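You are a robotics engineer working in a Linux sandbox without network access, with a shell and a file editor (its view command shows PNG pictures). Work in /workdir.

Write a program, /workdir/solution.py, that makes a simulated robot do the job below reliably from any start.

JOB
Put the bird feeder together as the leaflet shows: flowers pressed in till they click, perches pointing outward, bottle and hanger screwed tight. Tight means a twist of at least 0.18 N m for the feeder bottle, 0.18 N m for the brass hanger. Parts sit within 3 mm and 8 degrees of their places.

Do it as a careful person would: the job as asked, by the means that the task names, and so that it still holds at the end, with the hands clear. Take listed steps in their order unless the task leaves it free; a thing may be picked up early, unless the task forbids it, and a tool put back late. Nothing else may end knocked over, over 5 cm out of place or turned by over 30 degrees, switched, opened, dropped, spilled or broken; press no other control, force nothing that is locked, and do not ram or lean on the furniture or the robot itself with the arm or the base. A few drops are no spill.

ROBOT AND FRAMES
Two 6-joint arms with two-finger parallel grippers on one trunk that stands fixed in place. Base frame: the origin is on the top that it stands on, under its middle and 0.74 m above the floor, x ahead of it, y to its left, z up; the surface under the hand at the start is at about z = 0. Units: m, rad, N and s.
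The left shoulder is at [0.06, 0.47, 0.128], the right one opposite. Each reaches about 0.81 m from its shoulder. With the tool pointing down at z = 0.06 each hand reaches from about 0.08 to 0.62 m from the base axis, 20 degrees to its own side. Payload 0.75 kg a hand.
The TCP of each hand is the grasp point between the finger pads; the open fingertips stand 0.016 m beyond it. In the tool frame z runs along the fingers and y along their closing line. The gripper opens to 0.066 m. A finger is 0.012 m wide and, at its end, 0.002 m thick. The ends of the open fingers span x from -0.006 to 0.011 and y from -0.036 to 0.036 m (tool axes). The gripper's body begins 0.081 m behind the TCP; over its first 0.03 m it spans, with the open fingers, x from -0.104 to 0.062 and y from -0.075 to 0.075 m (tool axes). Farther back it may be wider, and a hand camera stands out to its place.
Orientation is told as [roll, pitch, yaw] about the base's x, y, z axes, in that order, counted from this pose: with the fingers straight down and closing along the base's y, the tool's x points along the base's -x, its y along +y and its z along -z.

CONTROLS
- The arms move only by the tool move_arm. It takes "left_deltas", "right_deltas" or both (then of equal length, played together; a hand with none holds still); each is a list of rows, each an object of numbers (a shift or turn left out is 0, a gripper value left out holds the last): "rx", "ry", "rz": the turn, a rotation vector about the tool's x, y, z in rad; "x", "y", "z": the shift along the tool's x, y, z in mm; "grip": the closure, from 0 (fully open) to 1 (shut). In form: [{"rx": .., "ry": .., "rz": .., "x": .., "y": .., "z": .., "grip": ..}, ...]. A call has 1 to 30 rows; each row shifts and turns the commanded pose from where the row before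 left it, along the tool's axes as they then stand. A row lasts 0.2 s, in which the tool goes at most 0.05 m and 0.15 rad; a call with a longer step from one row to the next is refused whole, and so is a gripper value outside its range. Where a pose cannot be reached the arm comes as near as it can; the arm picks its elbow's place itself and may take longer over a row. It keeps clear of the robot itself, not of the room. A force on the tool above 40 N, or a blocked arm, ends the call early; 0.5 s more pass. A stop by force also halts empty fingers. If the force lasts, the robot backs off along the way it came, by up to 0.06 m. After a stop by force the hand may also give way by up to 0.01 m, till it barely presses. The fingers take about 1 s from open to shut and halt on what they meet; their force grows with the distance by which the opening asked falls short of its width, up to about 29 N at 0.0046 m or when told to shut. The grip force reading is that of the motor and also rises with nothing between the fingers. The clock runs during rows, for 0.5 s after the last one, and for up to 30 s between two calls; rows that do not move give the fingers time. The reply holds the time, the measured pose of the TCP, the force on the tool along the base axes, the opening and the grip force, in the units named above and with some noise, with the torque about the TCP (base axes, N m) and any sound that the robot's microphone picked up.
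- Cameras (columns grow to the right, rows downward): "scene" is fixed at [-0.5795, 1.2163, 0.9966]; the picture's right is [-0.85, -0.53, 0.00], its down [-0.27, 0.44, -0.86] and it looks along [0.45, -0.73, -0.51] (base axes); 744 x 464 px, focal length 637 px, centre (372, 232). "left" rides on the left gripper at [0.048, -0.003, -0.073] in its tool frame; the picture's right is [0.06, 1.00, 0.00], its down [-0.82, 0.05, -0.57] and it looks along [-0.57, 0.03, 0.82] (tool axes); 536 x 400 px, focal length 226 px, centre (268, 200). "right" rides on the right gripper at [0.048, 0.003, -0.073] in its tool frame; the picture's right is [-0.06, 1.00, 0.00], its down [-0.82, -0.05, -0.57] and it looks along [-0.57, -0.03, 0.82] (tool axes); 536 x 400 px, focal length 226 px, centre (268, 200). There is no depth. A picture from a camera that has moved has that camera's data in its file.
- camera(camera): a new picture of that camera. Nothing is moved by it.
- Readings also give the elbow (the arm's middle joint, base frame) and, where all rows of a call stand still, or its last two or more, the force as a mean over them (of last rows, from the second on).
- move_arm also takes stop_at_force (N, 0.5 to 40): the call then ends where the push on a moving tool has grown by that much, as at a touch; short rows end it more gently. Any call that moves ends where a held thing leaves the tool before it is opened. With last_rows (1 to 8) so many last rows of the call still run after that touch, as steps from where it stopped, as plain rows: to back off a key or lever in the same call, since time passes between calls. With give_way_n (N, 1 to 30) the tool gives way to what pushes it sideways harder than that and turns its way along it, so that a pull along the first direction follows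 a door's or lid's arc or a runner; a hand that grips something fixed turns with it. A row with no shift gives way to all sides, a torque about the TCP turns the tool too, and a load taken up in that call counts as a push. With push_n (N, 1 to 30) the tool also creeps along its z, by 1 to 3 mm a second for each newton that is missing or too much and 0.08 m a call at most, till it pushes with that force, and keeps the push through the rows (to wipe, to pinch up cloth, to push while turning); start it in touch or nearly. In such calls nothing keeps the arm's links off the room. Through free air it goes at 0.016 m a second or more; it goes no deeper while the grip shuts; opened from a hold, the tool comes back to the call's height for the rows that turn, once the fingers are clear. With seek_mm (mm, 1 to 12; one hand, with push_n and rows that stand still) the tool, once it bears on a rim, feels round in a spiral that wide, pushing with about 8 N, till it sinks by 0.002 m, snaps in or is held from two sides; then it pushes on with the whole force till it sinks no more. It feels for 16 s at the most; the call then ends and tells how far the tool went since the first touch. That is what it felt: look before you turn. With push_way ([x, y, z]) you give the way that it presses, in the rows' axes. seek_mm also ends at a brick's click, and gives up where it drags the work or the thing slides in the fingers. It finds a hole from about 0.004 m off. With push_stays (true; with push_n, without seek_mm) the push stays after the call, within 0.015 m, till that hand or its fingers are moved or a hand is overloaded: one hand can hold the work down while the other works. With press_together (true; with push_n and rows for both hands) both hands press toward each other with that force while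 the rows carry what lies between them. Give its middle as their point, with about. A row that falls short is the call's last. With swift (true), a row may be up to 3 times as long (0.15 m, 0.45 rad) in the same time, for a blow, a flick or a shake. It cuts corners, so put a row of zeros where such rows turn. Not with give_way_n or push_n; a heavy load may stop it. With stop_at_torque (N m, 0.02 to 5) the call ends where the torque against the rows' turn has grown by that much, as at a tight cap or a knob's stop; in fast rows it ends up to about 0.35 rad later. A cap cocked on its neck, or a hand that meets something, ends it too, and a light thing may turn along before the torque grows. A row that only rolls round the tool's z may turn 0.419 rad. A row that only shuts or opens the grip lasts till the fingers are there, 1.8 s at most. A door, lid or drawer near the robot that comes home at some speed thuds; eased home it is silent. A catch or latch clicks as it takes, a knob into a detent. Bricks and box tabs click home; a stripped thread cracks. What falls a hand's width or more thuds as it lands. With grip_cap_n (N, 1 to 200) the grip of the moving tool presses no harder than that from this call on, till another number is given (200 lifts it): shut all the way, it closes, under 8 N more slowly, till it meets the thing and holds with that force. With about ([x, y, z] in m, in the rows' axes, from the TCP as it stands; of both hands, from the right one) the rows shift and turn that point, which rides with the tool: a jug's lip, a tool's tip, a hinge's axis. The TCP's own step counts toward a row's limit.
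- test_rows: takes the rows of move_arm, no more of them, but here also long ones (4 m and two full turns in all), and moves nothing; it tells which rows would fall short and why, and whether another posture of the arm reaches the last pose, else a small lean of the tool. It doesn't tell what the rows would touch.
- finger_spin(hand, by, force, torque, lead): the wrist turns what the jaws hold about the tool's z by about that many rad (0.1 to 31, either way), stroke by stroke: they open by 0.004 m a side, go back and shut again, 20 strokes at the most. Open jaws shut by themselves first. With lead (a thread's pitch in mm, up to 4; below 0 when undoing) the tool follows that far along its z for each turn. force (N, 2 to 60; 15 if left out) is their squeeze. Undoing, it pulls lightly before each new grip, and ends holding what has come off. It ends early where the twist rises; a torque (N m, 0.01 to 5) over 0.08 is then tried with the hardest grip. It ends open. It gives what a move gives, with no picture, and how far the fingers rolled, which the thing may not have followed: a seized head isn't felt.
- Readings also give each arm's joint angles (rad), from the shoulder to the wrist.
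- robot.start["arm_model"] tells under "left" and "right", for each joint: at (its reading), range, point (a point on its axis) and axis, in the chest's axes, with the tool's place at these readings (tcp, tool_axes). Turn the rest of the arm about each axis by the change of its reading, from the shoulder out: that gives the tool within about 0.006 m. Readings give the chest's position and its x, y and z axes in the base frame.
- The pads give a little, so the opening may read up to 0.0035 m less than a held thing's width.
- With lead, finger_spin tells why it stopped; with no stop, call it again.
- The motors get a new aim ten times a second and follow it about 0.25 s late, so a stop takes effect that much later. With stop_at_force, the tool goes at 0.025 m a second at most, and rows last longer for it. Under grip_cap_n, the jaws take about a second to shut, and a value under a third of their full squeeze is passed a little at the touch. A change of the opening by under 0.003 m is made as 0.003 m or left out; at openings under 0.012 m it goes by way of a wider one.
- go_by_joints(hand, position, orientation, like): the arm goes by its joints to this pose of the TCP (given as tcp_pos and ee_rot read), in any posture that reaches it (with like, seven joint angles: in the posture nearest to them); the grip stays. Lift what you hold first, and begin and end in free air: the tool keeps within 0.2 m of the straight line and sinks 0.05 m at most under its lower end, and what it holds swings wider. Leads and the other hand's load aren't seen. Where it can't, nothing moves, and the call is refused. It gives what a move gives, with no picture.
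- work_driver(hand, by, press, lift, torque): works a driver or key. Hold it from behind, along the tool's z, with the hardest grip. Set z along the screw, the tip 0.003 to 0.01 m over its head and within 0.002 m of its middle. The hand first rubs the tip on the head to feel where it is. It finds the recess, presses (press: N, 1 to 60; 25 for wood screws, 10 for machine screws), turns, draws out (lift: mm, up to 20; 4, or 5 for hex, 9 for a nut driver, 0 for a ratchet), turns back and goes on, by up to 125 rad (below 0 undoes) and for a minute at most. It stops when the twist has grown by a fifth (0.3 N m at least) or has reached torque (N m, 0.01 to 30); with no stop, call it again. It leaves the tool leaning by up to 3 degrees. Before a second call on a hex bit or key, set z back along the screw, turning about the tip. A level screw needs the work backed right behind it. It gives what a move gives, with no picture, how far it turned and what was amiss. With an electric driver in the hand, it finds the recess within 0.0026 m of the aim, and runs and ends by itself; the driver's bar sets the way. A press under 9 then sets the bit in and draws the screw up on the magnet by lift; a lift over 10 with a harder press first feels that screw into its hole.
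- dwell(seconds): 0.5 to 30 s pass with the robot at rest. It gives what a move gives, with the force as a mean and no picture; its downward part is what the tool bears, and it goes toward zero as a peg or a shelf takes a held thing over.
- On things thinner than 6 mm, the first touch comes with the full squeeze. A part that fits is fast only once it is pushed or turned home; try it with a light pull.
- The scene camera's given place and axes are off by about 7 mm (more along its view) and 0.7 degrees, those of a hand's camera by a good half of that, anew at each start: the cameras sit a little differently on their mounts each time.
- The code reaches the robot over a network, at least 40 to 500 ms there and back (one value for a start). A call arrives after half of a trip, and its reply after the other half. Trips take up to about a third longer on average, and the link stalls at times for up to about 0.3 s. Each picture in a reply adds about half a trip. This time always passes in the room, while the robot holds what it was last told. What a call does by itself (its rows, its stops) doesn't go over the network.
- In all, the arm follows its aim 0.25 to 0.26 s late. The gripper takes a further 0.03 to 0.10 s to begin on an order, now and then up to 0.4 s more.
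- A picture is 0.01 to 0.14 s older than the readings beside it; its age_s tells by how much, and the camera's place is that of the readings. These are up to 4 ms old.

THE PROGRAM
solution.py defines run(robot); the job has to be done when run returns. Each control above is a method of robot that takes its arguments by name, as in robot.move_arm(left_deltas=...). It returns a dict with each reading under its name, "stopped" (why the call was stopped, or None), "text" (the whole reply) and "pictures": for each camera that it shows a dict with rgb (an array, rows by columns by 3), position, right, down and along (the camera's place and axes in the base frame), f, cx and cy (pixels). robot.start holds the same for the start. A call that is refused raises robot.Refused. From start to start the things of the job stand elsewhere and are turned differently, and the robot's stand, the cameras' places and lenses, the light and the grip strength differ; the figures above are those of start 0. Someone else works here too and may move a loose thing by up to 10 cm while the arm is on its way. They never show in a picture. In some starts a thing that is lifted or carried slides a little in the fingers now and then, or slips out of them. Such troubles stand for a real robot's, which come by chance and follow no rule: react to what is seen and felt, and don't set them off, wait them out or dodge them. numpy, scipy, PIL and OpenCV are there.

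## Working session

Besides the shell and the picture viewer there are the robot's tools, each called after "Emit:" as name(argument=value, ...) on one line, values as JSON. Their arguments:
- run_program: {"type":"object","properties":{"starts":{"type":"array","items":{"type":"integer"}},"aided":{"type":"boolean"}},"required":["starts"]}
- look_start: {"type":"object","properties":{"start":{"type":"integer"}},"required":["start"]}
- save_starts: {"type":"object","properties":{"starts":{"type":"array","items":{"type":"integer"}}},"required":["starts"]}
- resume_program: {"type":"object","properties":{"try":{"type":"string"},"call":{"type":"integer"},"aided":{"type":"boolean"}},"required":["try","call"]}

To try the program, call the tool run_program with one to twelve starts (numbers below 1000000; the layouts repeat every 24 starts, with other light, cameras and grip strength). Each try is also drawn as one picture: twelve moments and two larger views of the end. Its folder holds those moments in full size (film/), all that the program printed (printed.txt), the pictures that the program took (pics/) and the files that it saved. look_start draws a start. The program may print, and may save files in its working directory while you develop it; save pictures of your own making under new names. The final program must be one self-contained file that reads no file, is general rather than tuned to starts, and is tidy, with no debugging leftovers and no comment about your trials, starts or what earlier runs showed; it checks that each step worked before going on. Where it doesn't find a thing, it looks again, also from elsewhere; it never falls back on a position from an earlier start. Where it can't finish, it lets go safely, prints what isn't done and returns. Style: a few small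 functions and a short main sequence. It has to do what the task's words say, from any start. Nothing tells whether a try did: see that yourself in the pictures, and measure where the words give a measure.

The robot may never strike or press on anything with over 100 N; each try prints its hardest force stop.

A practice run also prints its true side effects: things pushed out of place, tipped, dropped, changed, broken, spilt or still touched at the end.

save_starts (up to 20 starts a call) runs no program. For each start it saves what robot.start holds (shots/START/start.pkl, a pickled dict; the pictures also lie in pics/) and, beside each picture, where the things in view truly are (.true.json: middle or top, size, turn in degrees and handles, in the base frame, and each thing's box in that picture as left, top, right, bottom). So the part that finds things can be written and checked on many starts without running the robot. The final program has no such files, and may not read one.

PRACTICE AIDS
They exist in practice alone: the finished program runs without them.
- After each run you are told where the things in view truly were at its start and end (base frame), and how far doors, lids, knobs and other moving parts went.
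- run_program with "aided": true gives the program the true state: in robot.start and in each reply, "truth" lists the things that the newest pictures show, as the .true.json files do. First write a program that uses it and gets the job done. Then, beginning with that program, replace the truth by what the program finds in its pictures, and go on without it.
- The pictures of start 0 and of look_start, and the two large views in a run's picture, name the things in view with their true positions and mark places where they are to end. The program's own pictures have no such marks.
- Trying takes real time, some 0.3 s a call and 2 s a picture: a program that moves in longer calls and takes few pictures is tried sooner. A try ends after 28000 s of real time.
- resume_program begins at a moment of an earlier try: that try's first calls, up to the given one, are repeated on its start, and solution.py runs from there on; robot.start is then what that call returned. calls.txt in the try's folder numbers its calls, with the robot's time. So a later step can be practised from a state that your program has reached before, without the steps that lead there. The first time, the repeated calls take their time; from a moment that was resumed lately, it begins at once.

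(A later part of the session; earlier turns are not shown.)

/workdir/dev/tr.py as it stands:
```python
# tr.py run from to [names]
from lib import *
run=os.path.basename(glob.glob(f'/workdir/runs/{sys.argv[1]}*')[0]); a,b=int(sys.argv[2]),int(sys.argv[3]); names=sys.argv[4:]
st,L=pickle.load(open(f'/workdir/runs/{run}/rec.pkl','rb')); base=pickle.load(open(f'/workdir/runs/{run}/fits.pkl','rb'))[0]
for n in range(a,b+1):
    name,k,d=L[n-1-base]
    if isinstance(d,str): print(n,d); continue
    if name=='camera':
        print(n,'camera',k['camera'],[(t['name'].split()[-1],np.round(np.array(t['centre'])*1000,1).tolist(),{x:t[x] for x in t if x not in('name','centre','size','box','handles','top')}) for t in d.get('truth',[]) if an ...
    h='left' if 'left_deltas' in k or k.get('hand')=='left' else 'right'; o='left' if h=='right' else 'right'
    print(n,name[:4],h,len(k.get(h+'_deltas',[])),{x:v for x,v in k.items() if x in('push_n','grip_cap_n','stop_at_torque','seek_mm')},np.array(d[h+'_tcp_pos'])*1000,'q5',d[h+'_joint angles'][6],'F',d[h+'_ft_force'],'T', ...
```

View /workdir/runs/034_start148/film.png

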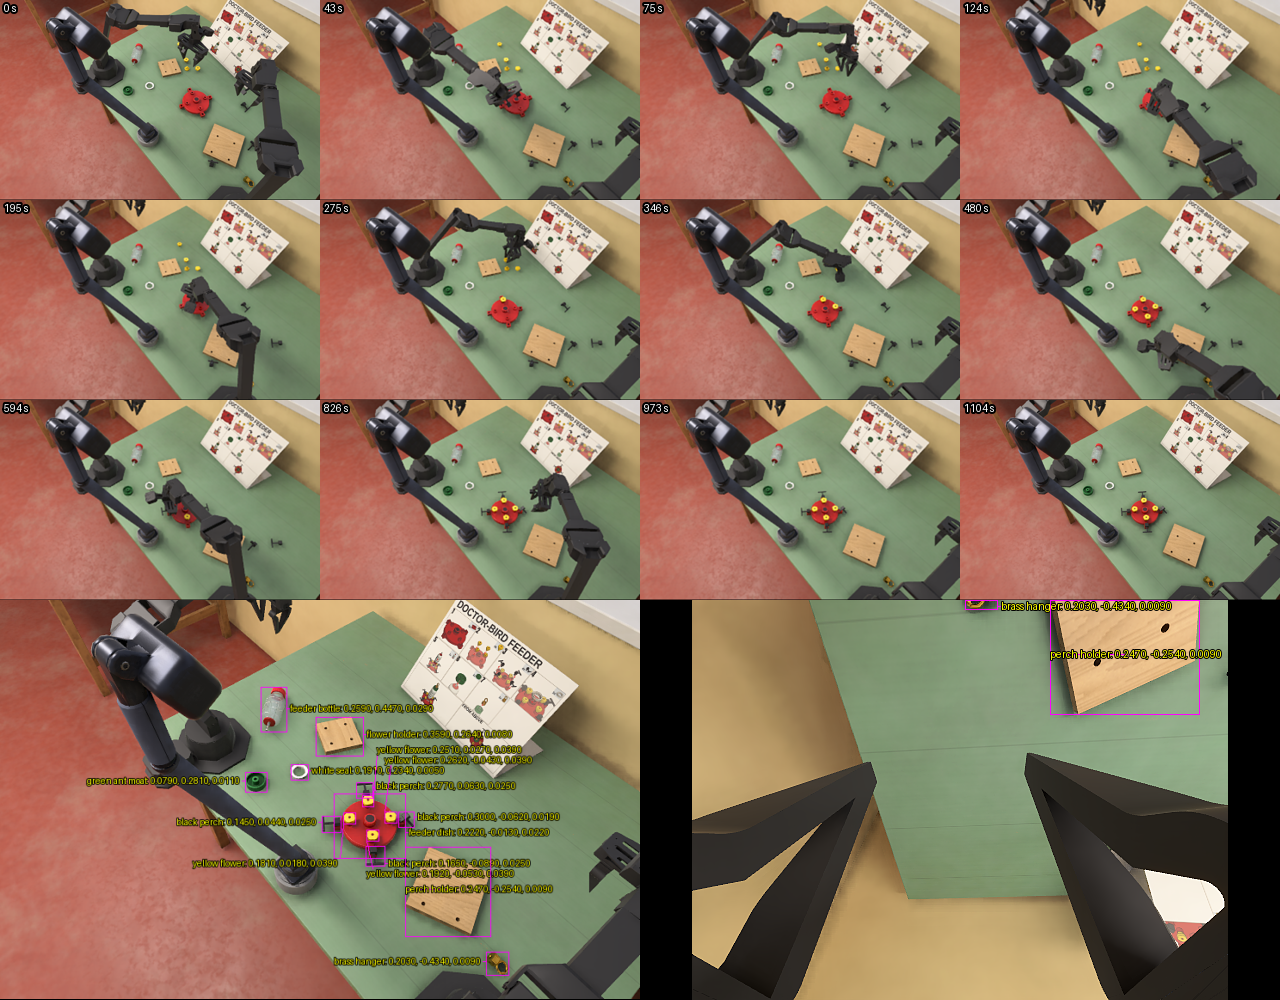

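```bash
cd /workdir/dev; cat show.py | head -40; python show.py 034_start148 284 300 316 331 344 347 385 400 404 406 409 411 n=4; grep -n "" ../runs/034_start148/calls.txt | sed -n 280,300p
```

```text
# show.py run calls... [r=radius] [c=x,y] [s=scale] [n=cols] [f=0]
from lib import *; from sol import *
a=[int(x) for x in sys.argv[2:] if '=' not in x]; o=dict(x.split('=') for x in sys.argv[2:] if '=' in x)
r=int(o.get('r',0)); c=eval(o.get('c','(268,185)')); s=float(o.get('s',1 if not r else 250/r)); ims=[]
run=os.path.basename(glob.glob(f'/workdir/runs/{sys.argv[1]}*')[0])
st,L=pickle.load(open(f'/workdir/runs/{run}/rec.pkl','rb')); fp=f'/workdir/runs/{run}/fits.pkl'; base,F=pickle.load(open(fp,'rb')) if os.path.exists(fp) else (0,[])
cams=[i+1+base for i,x in enumerate(L) if x[0]=='camera']; a=[max(k for k in cams if k<=n) for n in a]
for n in a:
    _,k,d=L[n-1-base]; D=unpack(d)['pictures'][k['camera']]; im=D['rgb']
    p=Picture.__new__(Picture); p.f=D['f']; p.middle=np.array([D['cx'],D['cy']])-.5; p.view=p.eye=np.eye(4); p.size=im.shape[:2]
    im=crop(im,c,r,s,.75) if r else cv2.resize(im,None,fx=s,fy=s); off=np.array(c)-r if r else 0; done=[]
    for _,name,T,q,su in sorted([f for f in F if f[0]==n and o.get('f')!='0'],key=lambda f:-f[3]*f[4]):
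        kind=getattr(S,name.upper()); ce=apply(T,kind.centre)
        if any(k2 is kind and norm(ce-c2)<kind.radius for k2,c2 in done): continue
        done.append((kind,ce))
        for col,P,N in p.expected_edges(kind,T.astype(float)):
            for u in (p.project(P,T)[0]-off)*s:
                if abs(u).max()<1e4: cv2.circle(im,(int(round(u[0])),int(round(u[1]))),1 if s>1.5 else 0,(0,255,255),-1)
    ims.append(im)
grid(ims,min(int(o.get('n',3)),len(ims)),'/workdir/v.png',a)
280:280 548.1 s move_arm
281:281 548.1 s camera
282:282 549.5 s move_arm
283:283 551.4 s move_arm
284:284 551.5 s camera
285:285 554.0 s move_arm
286:286 559.3 s move_arm
287:287 559.3 s camera
288:288 564.4 s move_arm
289:289 564.4 s camera
290:290 566.9 s move_arm
291:291 569.9 s move_arm
292:292 569.9 s camera
293:293 571.7 s move_arm
294:294 573.1 s move_arm
295:295 575.1 s move_arm
296:296 576.4 s move_arm
297:297 578.4 s move_arm
298:298 585.1 s move_arm
299:299 588.6 s move_arm
300:300 588.7 s camera
```

View /workdir/v.png

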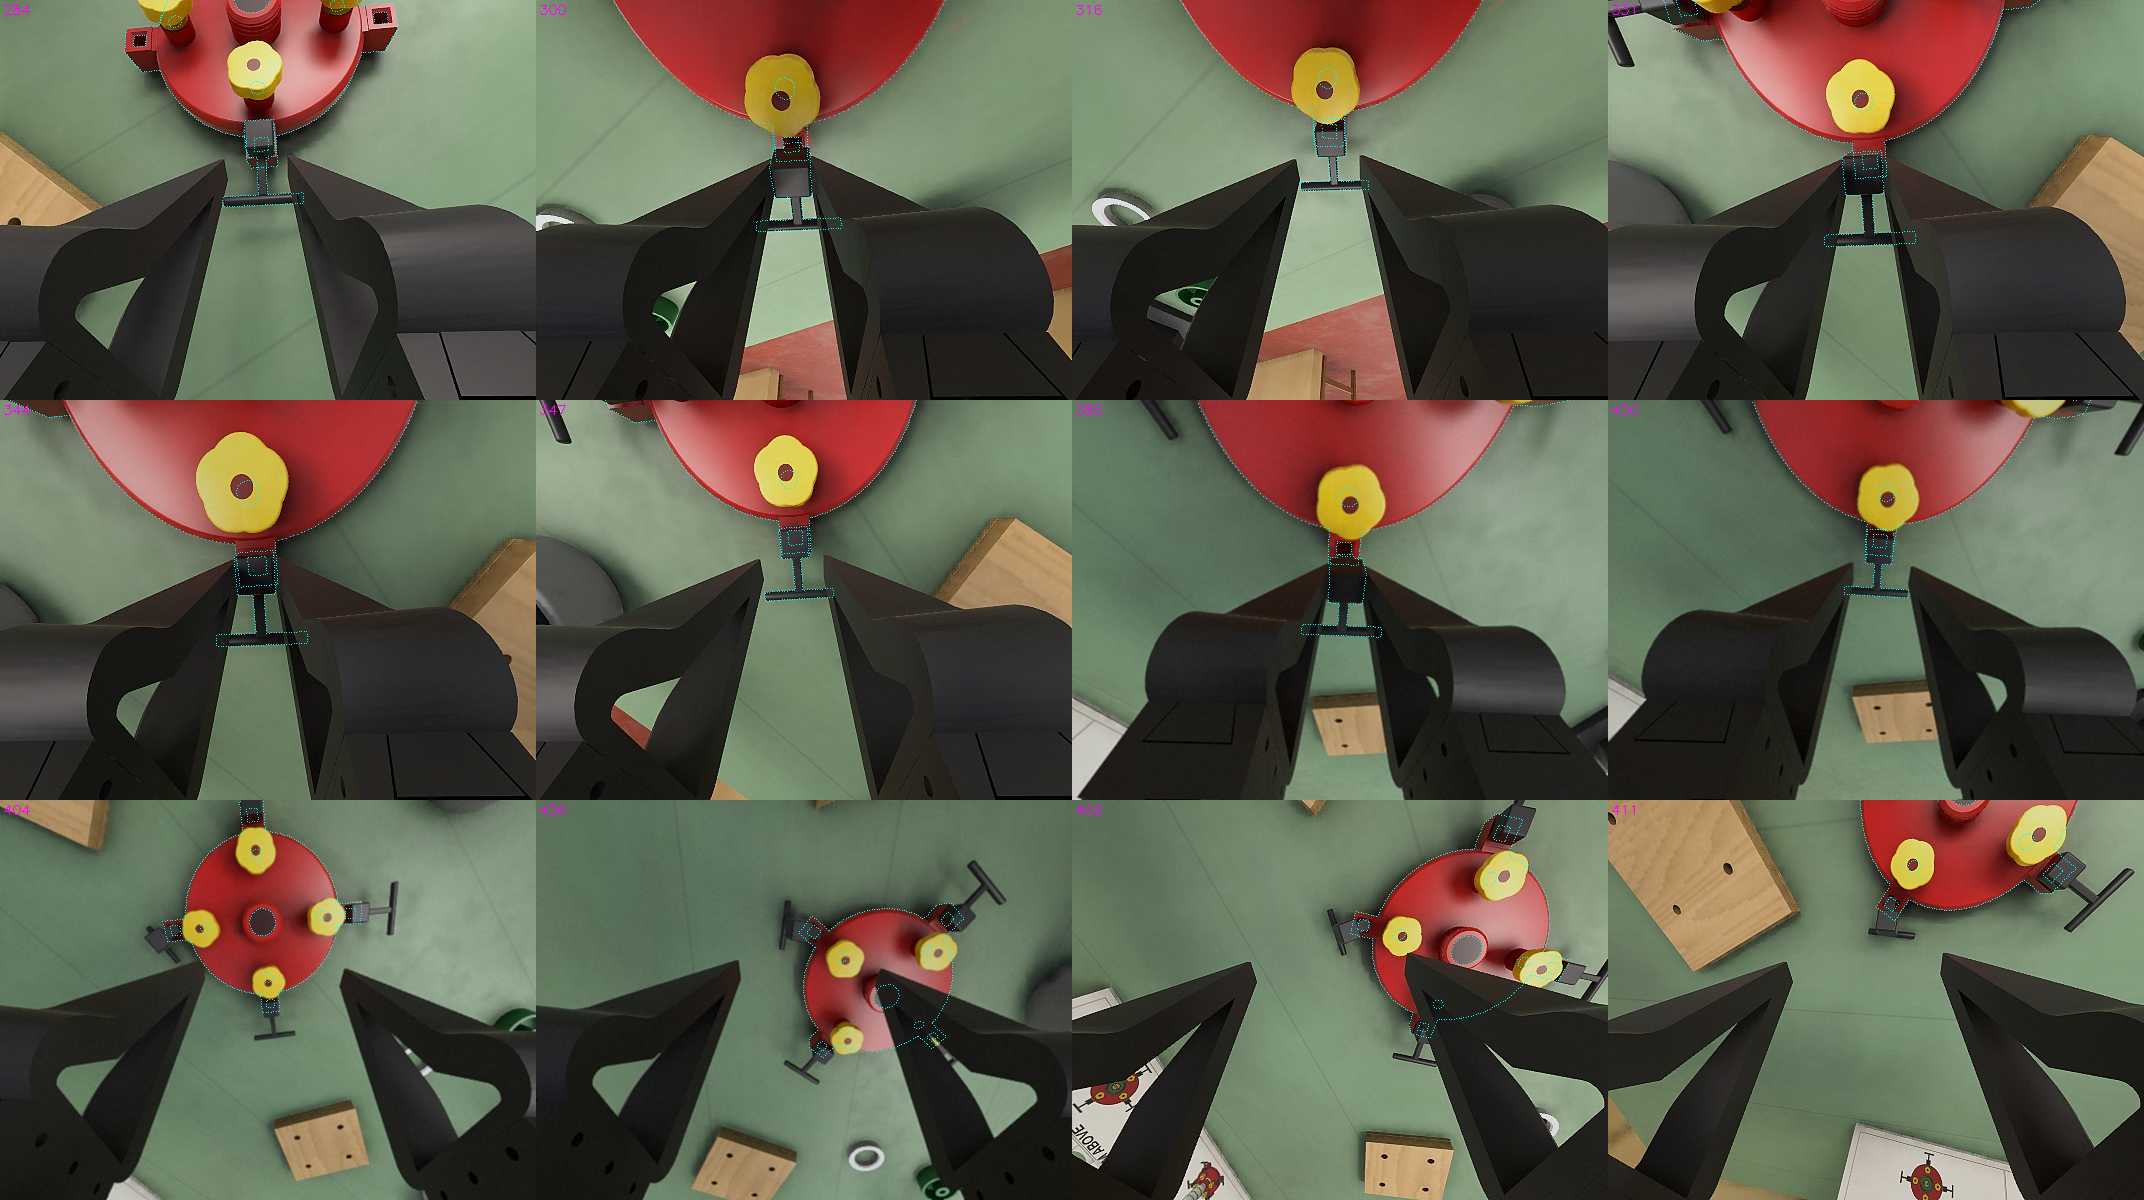

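```bash
cd /workdir/dev; grep camera ../runs/034_start148/calls.txt | awk '$1>283 && $1<404 {printf "%s ", $1}'; echo; python show.py 034_start148 $(grep camera ../runs/034_start148/calls.txt | awk '$1>283 && $1<404 {printf "%s ", $1}') n=6 s=0.65 f=0; python tr.py 034_start148 280 300
```

```text
284 287 289 292 300 313 316 320 322 325 331 344 347 350 352 357 365 373 375 379 385 397 400 
280 move right 2 {} [306.4 -57.   39.2] q5 1.014 F [5.8, 5.1, 0.7] T [-0.21, 0.21, 0.26] op 0.0148 | [299.2 475.5 301.4] [0.4, 0.2, 0.2] -0.01
281 camera right []
282 move right 2 {'grip_cap_n': 200} [306.5 -56.9  39.4] q5 1.014 F [-4.1, -3.6, -1.1] T [0.13, -0.16, -0.17] op 0.0267 | [299.2 475.5 301.4] [0.7, 0.1, 0.3] -0.01
283 move right 7 {} [331.  -70.8  66.1] q5 1.044 F [-1.6, -0.1, -2.4] T [-0.07, -0.07, 0.01] op 0.0267 | [299.1 475.5 301.4] [-0.1, 0.2, -0.6] 0.02
284 camera right []
285 move right 2 {'grip_cap_n': 200} [331.2 -70.6  66.5] q5 1.042 F [-2.5, -1.5, -2.2] T [-0.05, -0.13, -0.03] op 0.0658 | [299.1 475.5 301.4] [0.3, 0.6, 0.4] -0.01
286 move right 23 {} [ 458.7 -156.8   97.4] q5 0.548 F [-2.9, -5.8, -0.9] T [0.29, -0.04, 0.17] op 0.0658 | [299.1 475.5 301.4] [0.3, 0.7, 0.9] 0.01
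287 camera right []
288 move right 16 {} [ 502.3 -206.8  102.2] q5 1.175 F [11.0, 5.5, 2.1] T [-0.21, 0.31, 0.07] op 0.0658 | [299.1 475.5 301.5] [1.7, -0.6, -0.3] 0.0
289 camera right []
290 move right 2 {'grip_cap_n': 200} [ 501.9 -207.2  102.5] q5 1.175 F [-11.2, -5.4, -4.4] T [0.13, -0.37, -0.1] op 0.0279 | [299.1 475.5 301.5] [0.7, -1.0, -0.9] -0.01
291 move right 12 {} [ 489.1 -199.8   62.1] q5 1.688 F [-5.3, -3.3, -4.1] T [0.12, -0.28, -0.14] op 0.0279 | [299.1 475.5 301.5] [0.2, 0.5, 0.4] -0.03
292 camera right []
293 move right 6 {} [ 487.4 -190.8   42.7] q5 1.677 F [2.3, 1.2, -1.8] T [0.0, 0.3, 0.11] op 0.0279 | [299.1 475.5 301.5] [-0.1, 0.2, -0.5] 0.0
294 move right 4 {} [ 486.8 -189.3   43. ] q5 1.679 F [3.7, 1.8, -1.1] T [0.03, 0.3, 0.08] op 0.0279 | [299.1 475.5 301.5] [-0.1, -0.8, 0.0] -0.02
295 move right 7 {} [ 486.1 -181.5   29. ] q5 1.674 F [-2.6, 0.0, -0.9] T [0.0, -0.22, -0.09] op 0.0279 | [299.1 475.5 301.5] [0.0, -0.7, -0.5] -0.03
296 move right 2 {'grip_cap_n': 200} [ 486.2 -181.5   29.2] q5 1.674 F [-2.9, -1.1, 0.4] T [0.02, -0.33, -0.14] op 0.0148 | [299.1 475.5 301.5] [0.6, 0.1, -0.1] 0.0
297 move right 7 {} [ 487.  -181.6   41.4] q5 1.695 F [8.4, 5.0, -1.4] T [-0.07, 0.07, 0.02] op 0.0148 | [299.1 475.5 301.5] [0.1, 0.1, -1.0] 0.0
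298 move right 30 {} [249.4   2.1 117.8] q5 -0.531 F [-7.3, -18.9, -4.1] T [0.3, -0.09, -0.07] op 0.0148 | [299.1 475.5 301.5] [0.3, 0.4, -0.3] -0.01
299 move right 15 {} [157.9  28.5  67.8] q5 -1.281 F [0.3, 1.2, -0.3] T [-0.02, -0.12, 0.04] op 0.0148 | [299.1 475.5 301.5] [-0.6, 0.2, -0.1] 0.0
300 camera right []
```

View /workdir/v.png

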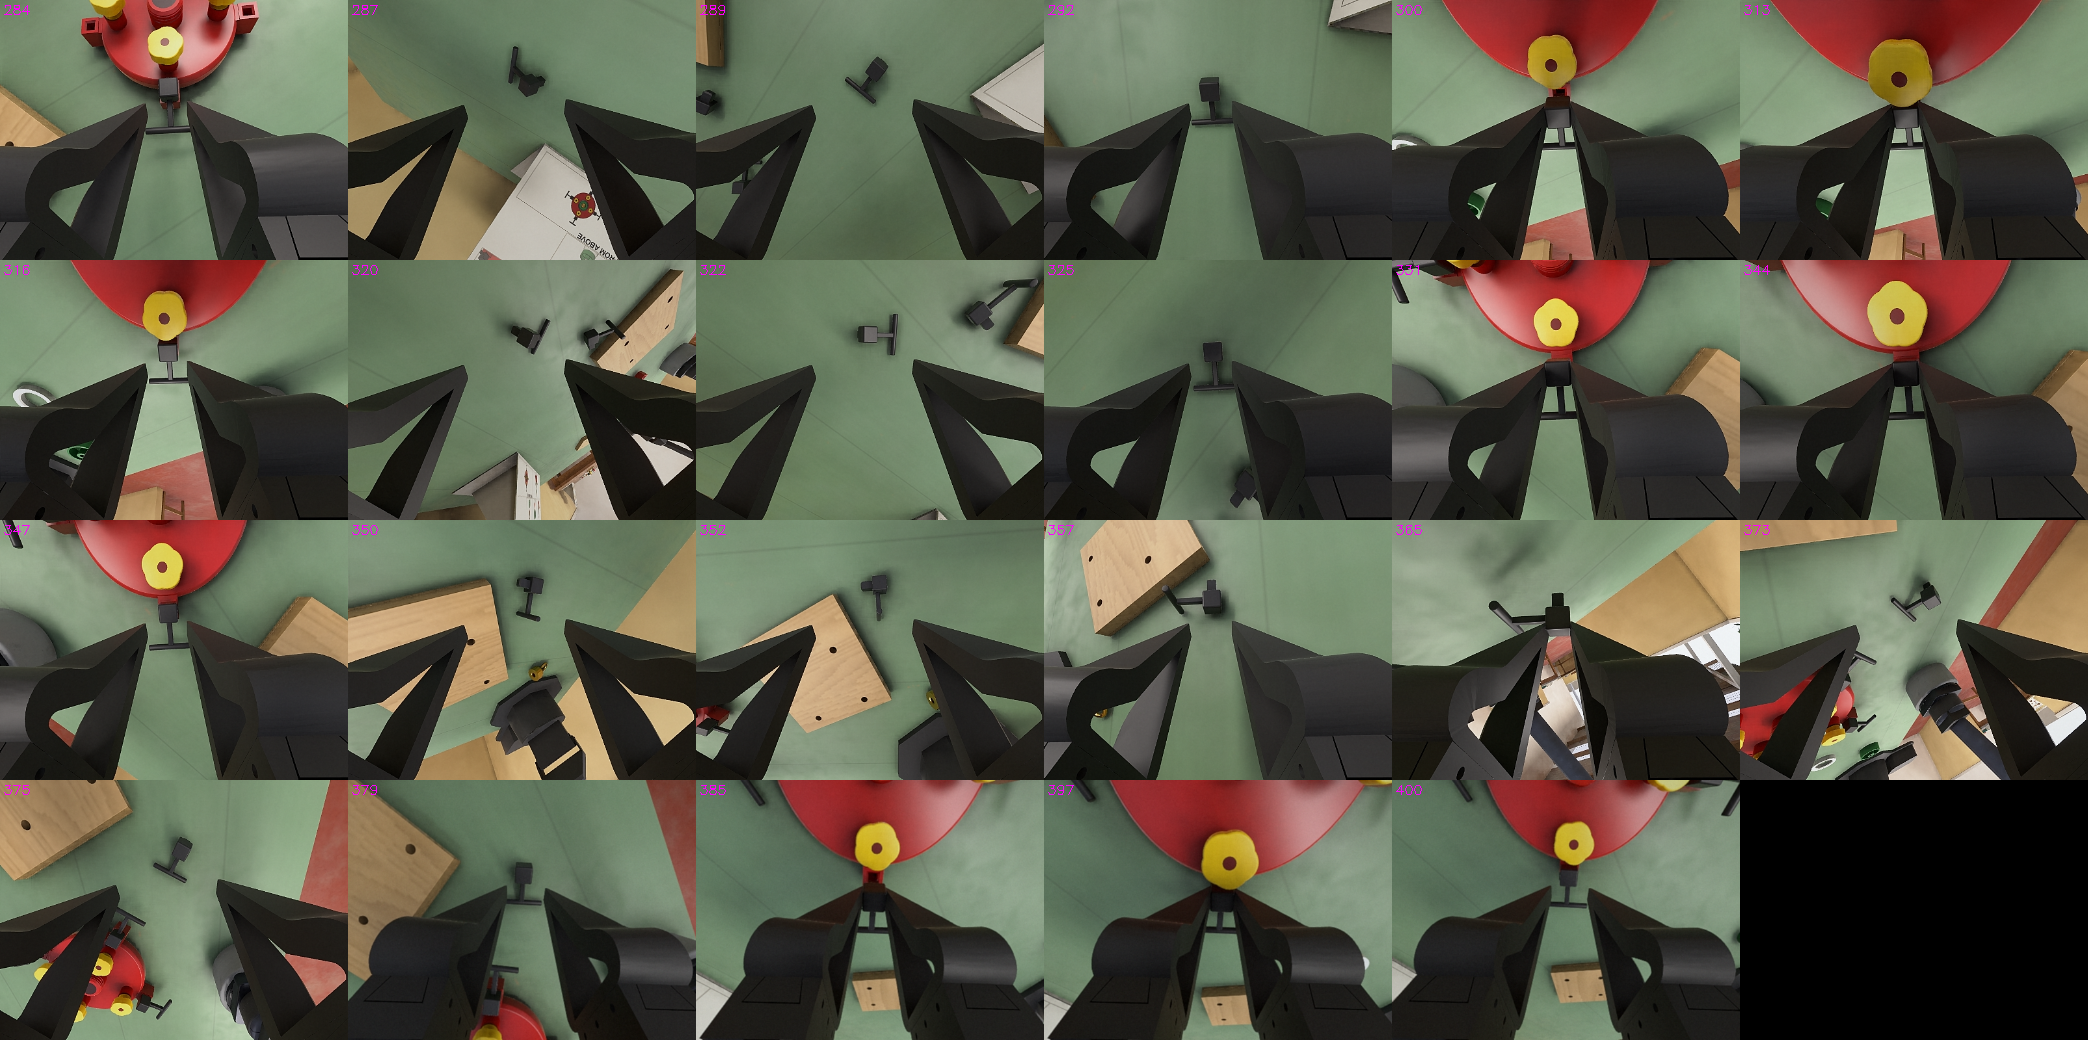

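```bash
cd /workdir/dev; python tr.py 034_start148 396 406; python show.py 034_start148 385 400 404 411 n=2 s=1.6; sed -n 1,400p ../src/b_arm.py
```

```text
396 move left 2 {} [273.8  54.5  41.2] q5 2.065 F [-1.0, 3.9, -0.3] T [-0.34, -0.05, 0.02] op 0.0148 | [ 299.  -470.1  300. ] [1.6, -0.4, 0.5] -0.06
397 camera left []
398 move left 2 {'grip_cap_n': 200} [273.6  54.2  41.5] q5 2.066 F [-4.0, 5.8, -3.1] T [-0.23, -0.02, 0.05] op 0.0267 | [ 299.  -470.1  300. ] [1.2, 0.5, 0.9] -0.05
399 move left 7 {} [274.2  55.6  80.4] q5 2.065 F [-3.4, 8.6, -5.0] T [-0.36, -0.18, -0.04] op 0.0267 | [ 299.  -470.2  300.1] [1.7, -0.4, 1.4] -0.05
400 camera left []
401 move left 2 {'grip_cap_n': 200} [273.7  54.8  80.9] q5 2.065 F [-1.0, -0.6, -1.8] T [0.05, -0.04, -0.02] op 0.0658 | [ 298.9 -470.2  300.1] [1.7, 0.2, -0.4] -0.07
402 go_b left 0 {} [274.   54.4  89. ] q5 2.065 F [-0.5, 0.6, -8.3] T [-0.35, -0.1, 0.02] op 0.0658 | [ 298.9 -470.2  300.2] [1.5, 0.7, 1.3] -0.01
403 move left 6 {} [239.   13.4 144.6] q5 1.845 F [-4.6, 8.6, -6.0] T [-0.33, -0.26, 0.07] op 0.0658 | [ 298.9 -470.2  300.2] [0.4, 1.0, 0.9] -0.02
404 camera left []
405 move left 10 {} [293.7 -39.  128.3] q5 2.649 F [-7.6, 13.6, -6.3] T [-0.3, -0.28, 0.03] op 0.0658 | [ 298.9 -470.2  300.3] [1.6, 0.6, -0.1] -0.02
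406 camera left []
# ---------------------------------------------------------------- arms

DOWN = turned(Y, np.pi)                 # the tool's axes at roll = pitch = yaw = 0
UPPER_ARM = np.array([0.05955, 0, 0.3])
FOREARM, HAND = 0.3, 0.1998
LOWEST = np.array([-2.9, -1.7, 0.1, -2.6, 0.25, -2.9])
HIGHEST = np.array([2.9, 1.15, 2.9, 2.6, 2.1, 2.9])
STRETCH = 0.598                         # farthest the wrist is sent from the shoulder
SLIP = np.array([2, 3, 4, 5, 5, 5]) * 0.001     # the least that each joint moves by
STIFFNESS = np.array([150, 275, 240, 50, 50, 15])   # of the joints, in N m per rad
DRAG = 8.5                              # more upward force than the joints' friction accounts for
WIDEST = 0.066


def finger(side, opening):
    """One finger in the tool's axes: its blade and its root."""
    blade = MM * np.array([(-2, 0, 16.4), (9, 0, 16.4), (-2, 2, 16.4), (9, 2, 16.4),
                           (-21, 5, -38), (19, 5, -38), (-21, 26, -38), (19, 26, -38)])
    root = box((-26, 26), (6, 34), (-60, -38))
    return [(piece + Y * opening / 2) * (1, side, 1) for piece in (blade, root)]


def chain(q):
    """Poses of the elbow, the wrist and the TCP from the shoulder, for joint angles q."""
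    q = np.moveaxis(q, -1, 0)
    elbow = (turned(Z, q[0]) @ turned(Y, q[1]) @ pose(UPPER_ARM) @ turned(Y, q[2] - np.pi / 2))
    wrist = elbow @ pose(FOREARM * X) @ turned(X, q[3]) @ turned(Y, q[4])
    return elbow, wrist, wrist @ turned(X, q[5]) @ pose(HAND * X, np.pi / 2 * Y)


def lag(q, way):
    """How far the soft joints rest from their aim after moving the given way."""
    elbow, wrist, tool = chain(q)
    lever = [(T[..., :2, 3] * np.stack([np.cos(q[..., 0]), np.sin(q[..., 0])], -1)).sum(-1)
             for T in (elbow, wrist, tool)]
    load = 7.0 * lever[0] + 6.4 * lever[1] + 3.2 * lever[2]
    sag, band = np.zeros(q.shape), np.zeros(q.shape) + (3, 7.5, 7, 3.5, 4, 3.5)
    sag[..., 1], sag[..., 2] = 3.9 + 2.95 * load, 8
    band[..., 1] += 1.95 * np.abs(load)
    return 0.001 * (sag - way * band)


class Arm:
    """One arm. Its readings are off by constant joint offsets, which calibrate() finds."""
    residue = np.eye(4)     # what was rounded off the last row
    played = 0              # rows since the last move by the joints

    def __init__(self, robot, name):
        self.robot, self.name = robot, name
        side = 1 if name == "right" else -1
        self.signs = np.array([side, 1, 1, side, 1, side])
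        self.base = pose((0.06, -0.47 * side, 0.128))
        self.home = pose((0.3, -0.47 * side, 0.3)) @ DOWN
        self.offset = np.zeros(6)
        self.trim = np.zeros(6)         # learnt part of each joint's lag
        self.held, self.heard = None, ""
        self.other = None
        self.balance = np.float32(1)    # colour balance of its camera
        self.read(robot.start)
        self.aim, self.aim_known = self.reading, False
        self.given_mount = inv(self.tool) @ camera_pose(robot.start["pictures"][name])
        self.mount = self.given_mount

    def forward(self, q):
        return self.base @ chain(q)[2]

    def inverse(self, T, stretch=STRETCH):
        """Joint angles for tool poses, and how far within the arm's limits they lie."""
        wrist = T[..., :3, 3] - HAND * T[..., :3, 2] - self.base[:3, 3]
        span, upper = norm(wrist, axis=-1), norm(UPPER_ARM)
        kink = np.arctan2(UPPER_ARM[0], UPPER_ARM[2])
        d = np.clip(span, 0.05, stretch)
        q0 = np.arctan2(wrist[..., 1], wrist[..., 0])
        q1 = (np.arccos(wrist[..., 2] / span) - kink
              - np.arccos((upper ** 2 + d ** 2 - FOREARM ** 2) / (2 * upper * d)))
        q2 = kink + np.arccos((d ** 2 - upper ** 2 - FOREARM ** 2) / (2 * upper * FOREARM))
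        M = turned(Y, np.pi / 2 - q1 - q2) @ turned(Z, -q0) @ T @ turned(Y, -np.pi / 2)
        q = np.stack([q0, q1, q2, np.arctan2(M[..., 1, 0], -M[..., 2, 0]),
                      np.arccos(np.clip(M[..., 0, 0], -1, 1)),
                      np.arctan2(M[..., 0, 1], M[..., 0, 2])], -1)
        room = np.minimum(q - self.offset - LOWEST, HIGHEST + self.offset - q).min(-1)
        return q, np.minimum(room, 10 * np.minimum(STRETCH - span, span - 0.17))

    def joints_read(self, T):
        return self.inverse(T, 0.6055)[0]

    def read(self, reply):
        turn = Rotation.from_euler("xyz", reply[self.name + "_ee_rot"]).as_rotvec()
        self.reading = self.joints_read(pose(reply[self.name + "_tcp_pos"], turn) @ DOWN)
        self.opening = reply[self.name + "_opening"]
        self.reply = reply

    @property
    def q(self):
        return self.reading + self.offset

    @property
    def tool(self):
        return self.forward(self.q)

    def rows(self, rows, **options):
        """Play rows; False if they ended early, after which neither arm's aim is known."""
        reply = self.robot.move_arm(**{self.name + "_deltas": rows}, **options)
        self.heard += reply.get("heard") or ""
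        self.played += len(rows)
        ended = reply["stopped"] or "out of reach" in reply["text"]
        for arm in (self, self.other):
            arm.read(reply)
            if ended:
                arm.aim, arm.aim_known = arm.reading, False
        if self.held and self.opening < self.held.width - 3.5 * MM:
            part = self.held.part
            part.T, part.support = part.kind.grounded(self.tool @ self.held.T), 0
            self.held = None
            raise Setback(f"the {part.kind.name} slipped out of the fingers")
        return not ended

    @property
    def twist(self):
        """The torque against a forward roll of the tool."""
        return -self.forward(self.reading)[:3, 2] @ self.reply[self.name + "_torque"]

    def roll(self, angle):
        """Turn the last joint to an angle."""
        n = int(abs(angle - self.aim[5]) / 0.41) + 1
        step = round(float(angle - self.aim[5]) / n, 3)
        self.aim = np.r_[self.aim[:5], self.aim[5] + n * step]
        self.rows([{"rz": step}] * n)

    def grip(self, opening, force=200):
        if abs(opening - self.opening) > 1.5 * MM:
            closure = float(np.clip(1 - opening / WIDEST, 0, 1))
            self.rows([{"grip": closure}, {}], grip_cap_n=force)

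    def row(self, step):
        """A step as a row of round numbers, so that the aim does not drift."""
        step = self.residue @ step
        shift, turn = step[:3, 3].round(4), rotvec(step).round(3)
        self.residue = inv(pose(shift, turn)) @ step
        return dict(zip(("x", "y", "z", "rx", "ry", "rz"), np.r_[shift / MM, turn].round(3).tolist()))

    def play(self, aims):
        """Command a series of joint readings; False if the move was stopped."""
        rows = []
        for aim in np.clip(aims, LOWEST - 0.03, HIGHEST + 0.03):
            for n in itertools.count(2):
                poses = self.forward(np.linspace(self.aim, aim, n))
                steps = inv(poses[:-1]) @ poses[1:]
                if max(norm(steps[:, :3, 3], axis=1)) < 0.048 and max(norm(rotvec(steps), axis=1)) < 0.145:
                    break
            rows += map(self.row, steps)
            self.aim = aim
        rows.append({})
        return all(self.rows(rows[i:i + 30]) for i in range(0, len(rows), 30))

    def aims(self, path, boost=0.0):
        """What to command for a series of true joint angles: each joint is led by its lag."""
        way = np.clip(np.diff(path, axis=0, prepend=[self.q]) / 0.0004, -1, 1)
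        return path - self.offset - lag(path, way) - self.trim + way * boost

    def follow(self, path, boost=0.0):
        """Move through true joint angles and come to rest."""
        aims = self.aims(np.vstack([path, path[-1]]), boost)
        return self.play(np.insert(aims, -1, aims[-2], 0))

    def glide(self, goal, step=0.012):
        """Move the tool straight to a pose, by steps of the given length."""
        start = self.tool
        move = inv(start) @ goal
        n = int(max(norm(move[:3, 3]), 0.2 * norm(rotvec(move))) / step) + 1
        t = np.arange(1, n + 1)[:, None] / n
        return self.follow(self.inverse(start @ pose(t * move[:3, 3], t * rotvec(move)))[0])

    def sink(self, depth):
        """Go down step by step, till something holds the hand up; gives how much is left to go."""
        start, left = self.tool, [depth]
        path = self.inverse(pose(-np.outer(np.arange(0.002, depth + 0.007, 0.002), Z)) @ start)[0]
        for aim in self.aims(path):
            free = self.play([aim])
            left.append(depth + (self.tool - start)[2, 3])
            stuck = len(left) > 2 and left[-3] - left[-1] < 1 * MM
            if not free or left[-1] < 1 * MM or (stuck and self.reply[self.name + "_ft_force"][2] > DRAG):
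                break
        return left[-1]

    def stir(self, radius):
        """Strain the wrist once round a circle, so that a peg which rests on a rim slips in."""
        circle = radius * np.c_[np.cos(around(8)), np.sin(around(8))]
        steps = np.zeros((10, 6))
        steps[:9, 3:5] = circle[[*range(8), 0]] @ np.linalg.pinv(self.jacobian()[:2, 3:5], 0.2).T
        self.play(self.aim + steps)

    def bear(self, force, over=None):
        """Bear down on what the hand touches, keeping over a pose if one is given.

        Only the shoulder is led past its friction, as the other joints would drag the tool aside.
        A force of 0 takes the strain out of the joints.
        """
        q = self.q if over is None else self.inverse(raised(over, (self.tool - over)[2, 3]))[0]
        q = q - force * self.jacobian()[2] / STIFFNESS
        aim = q - self.offset - lag(q, np.eye(6)[1] * (force > 0)) - self.trim
        if self.aim_known:
            self.play(np.linspace(self.aim, np.r_[aim[:5], self.aim[5]], 2 + int(force / 7))[1:])

    def miss(self, goal):
        move = inv(self.tool) @ goal
        return max(norm(move[:3, 3]), 0.04 * norm(rotvec(move)))

    def jacobian(self):
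        """Shift and turn of the tool, in the base's axes, for a small move of each joint."""
        tool, moved = self.tool, self.forward(self.q + 1e-4 * np.eye(6))
        return np.c_[(moved - tool)[:, :3, 3], rotvec(moved @ inv(tool))].T / 1e-4

    def settle(self, goal, aside=1.2 * MM, above=1.5 * MM, tries=8):
        """Nudge the tool onto a pose. The joints slip in jumps, so as few as possible move."""
        scale = 1 / np.array([aside, aside, above, 0.02, 0.02, 0.02])
        boost = np.zeros(6)
        for _ in range(tries):
            q, tool = self.q, self.tool
            error = scale * np.r_[(goal - tool)[:3, 3], rotvec(goal @ inv(tool))]
            if max(norm(error[:2]), *np.abs(error[2:])) < 1:
                return True
            J, choices = scale[:, None] * self.jacobian(), []
            for used in list(itertools.product((0, 1), repeat=6))[1:]:
                step = np.linalg.lstsq(J * used, error, rcond=None)[0] * used
                step = np.sign(step) * np.maximum(np.abs(step), SLIP)
                choices.append((norm(error - J @ step) ** 2 + norm(J * used * SLIP * 0.7) ** 2, step))
            step = min(choices, key=lambda choice: choice[0])[1]
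            if not self.follow(q + step[None], boost):
                break
            stuck = np.abs(self.q - q) < 0.3 * np.abs(step)
            boost = np.where(stuck, boost + 0.002, 0)
            self.trim += 0.25 * np.clip(self.q - q - step, -0.01, 0.01) * ~stuck
        return False

    def jump(self, q):
        """Go by the joints, which also makes the commanded pose known."""
        aim = q - self.offset - lag(q, np.clip((q - self.q) / 0.01, -1, 1))
        T = self.forward(aim)
        angles = Rotation.from_matrix((T @ DOWN)[:3, :3]).as_euler("xyz")
        try:
            self.read(self.robot.go_by_joints(
                hand=self.name, position=T[:3, 3].tolist(), orientation=angles.tolist(),
                like=np.insert(aim * self.signs, 2, 0).tolist()))
        except self.robot.Refused:
            self.follow(q[None])
            return
        self.aim_known, self.played = not self.reply["stopped"], 0
        self.aim = aim if self.aim_known else self.reading

    def picture(self):
        return Picture(self, self.robot.camera(camera=self.name)["pictures"][self.name])
```

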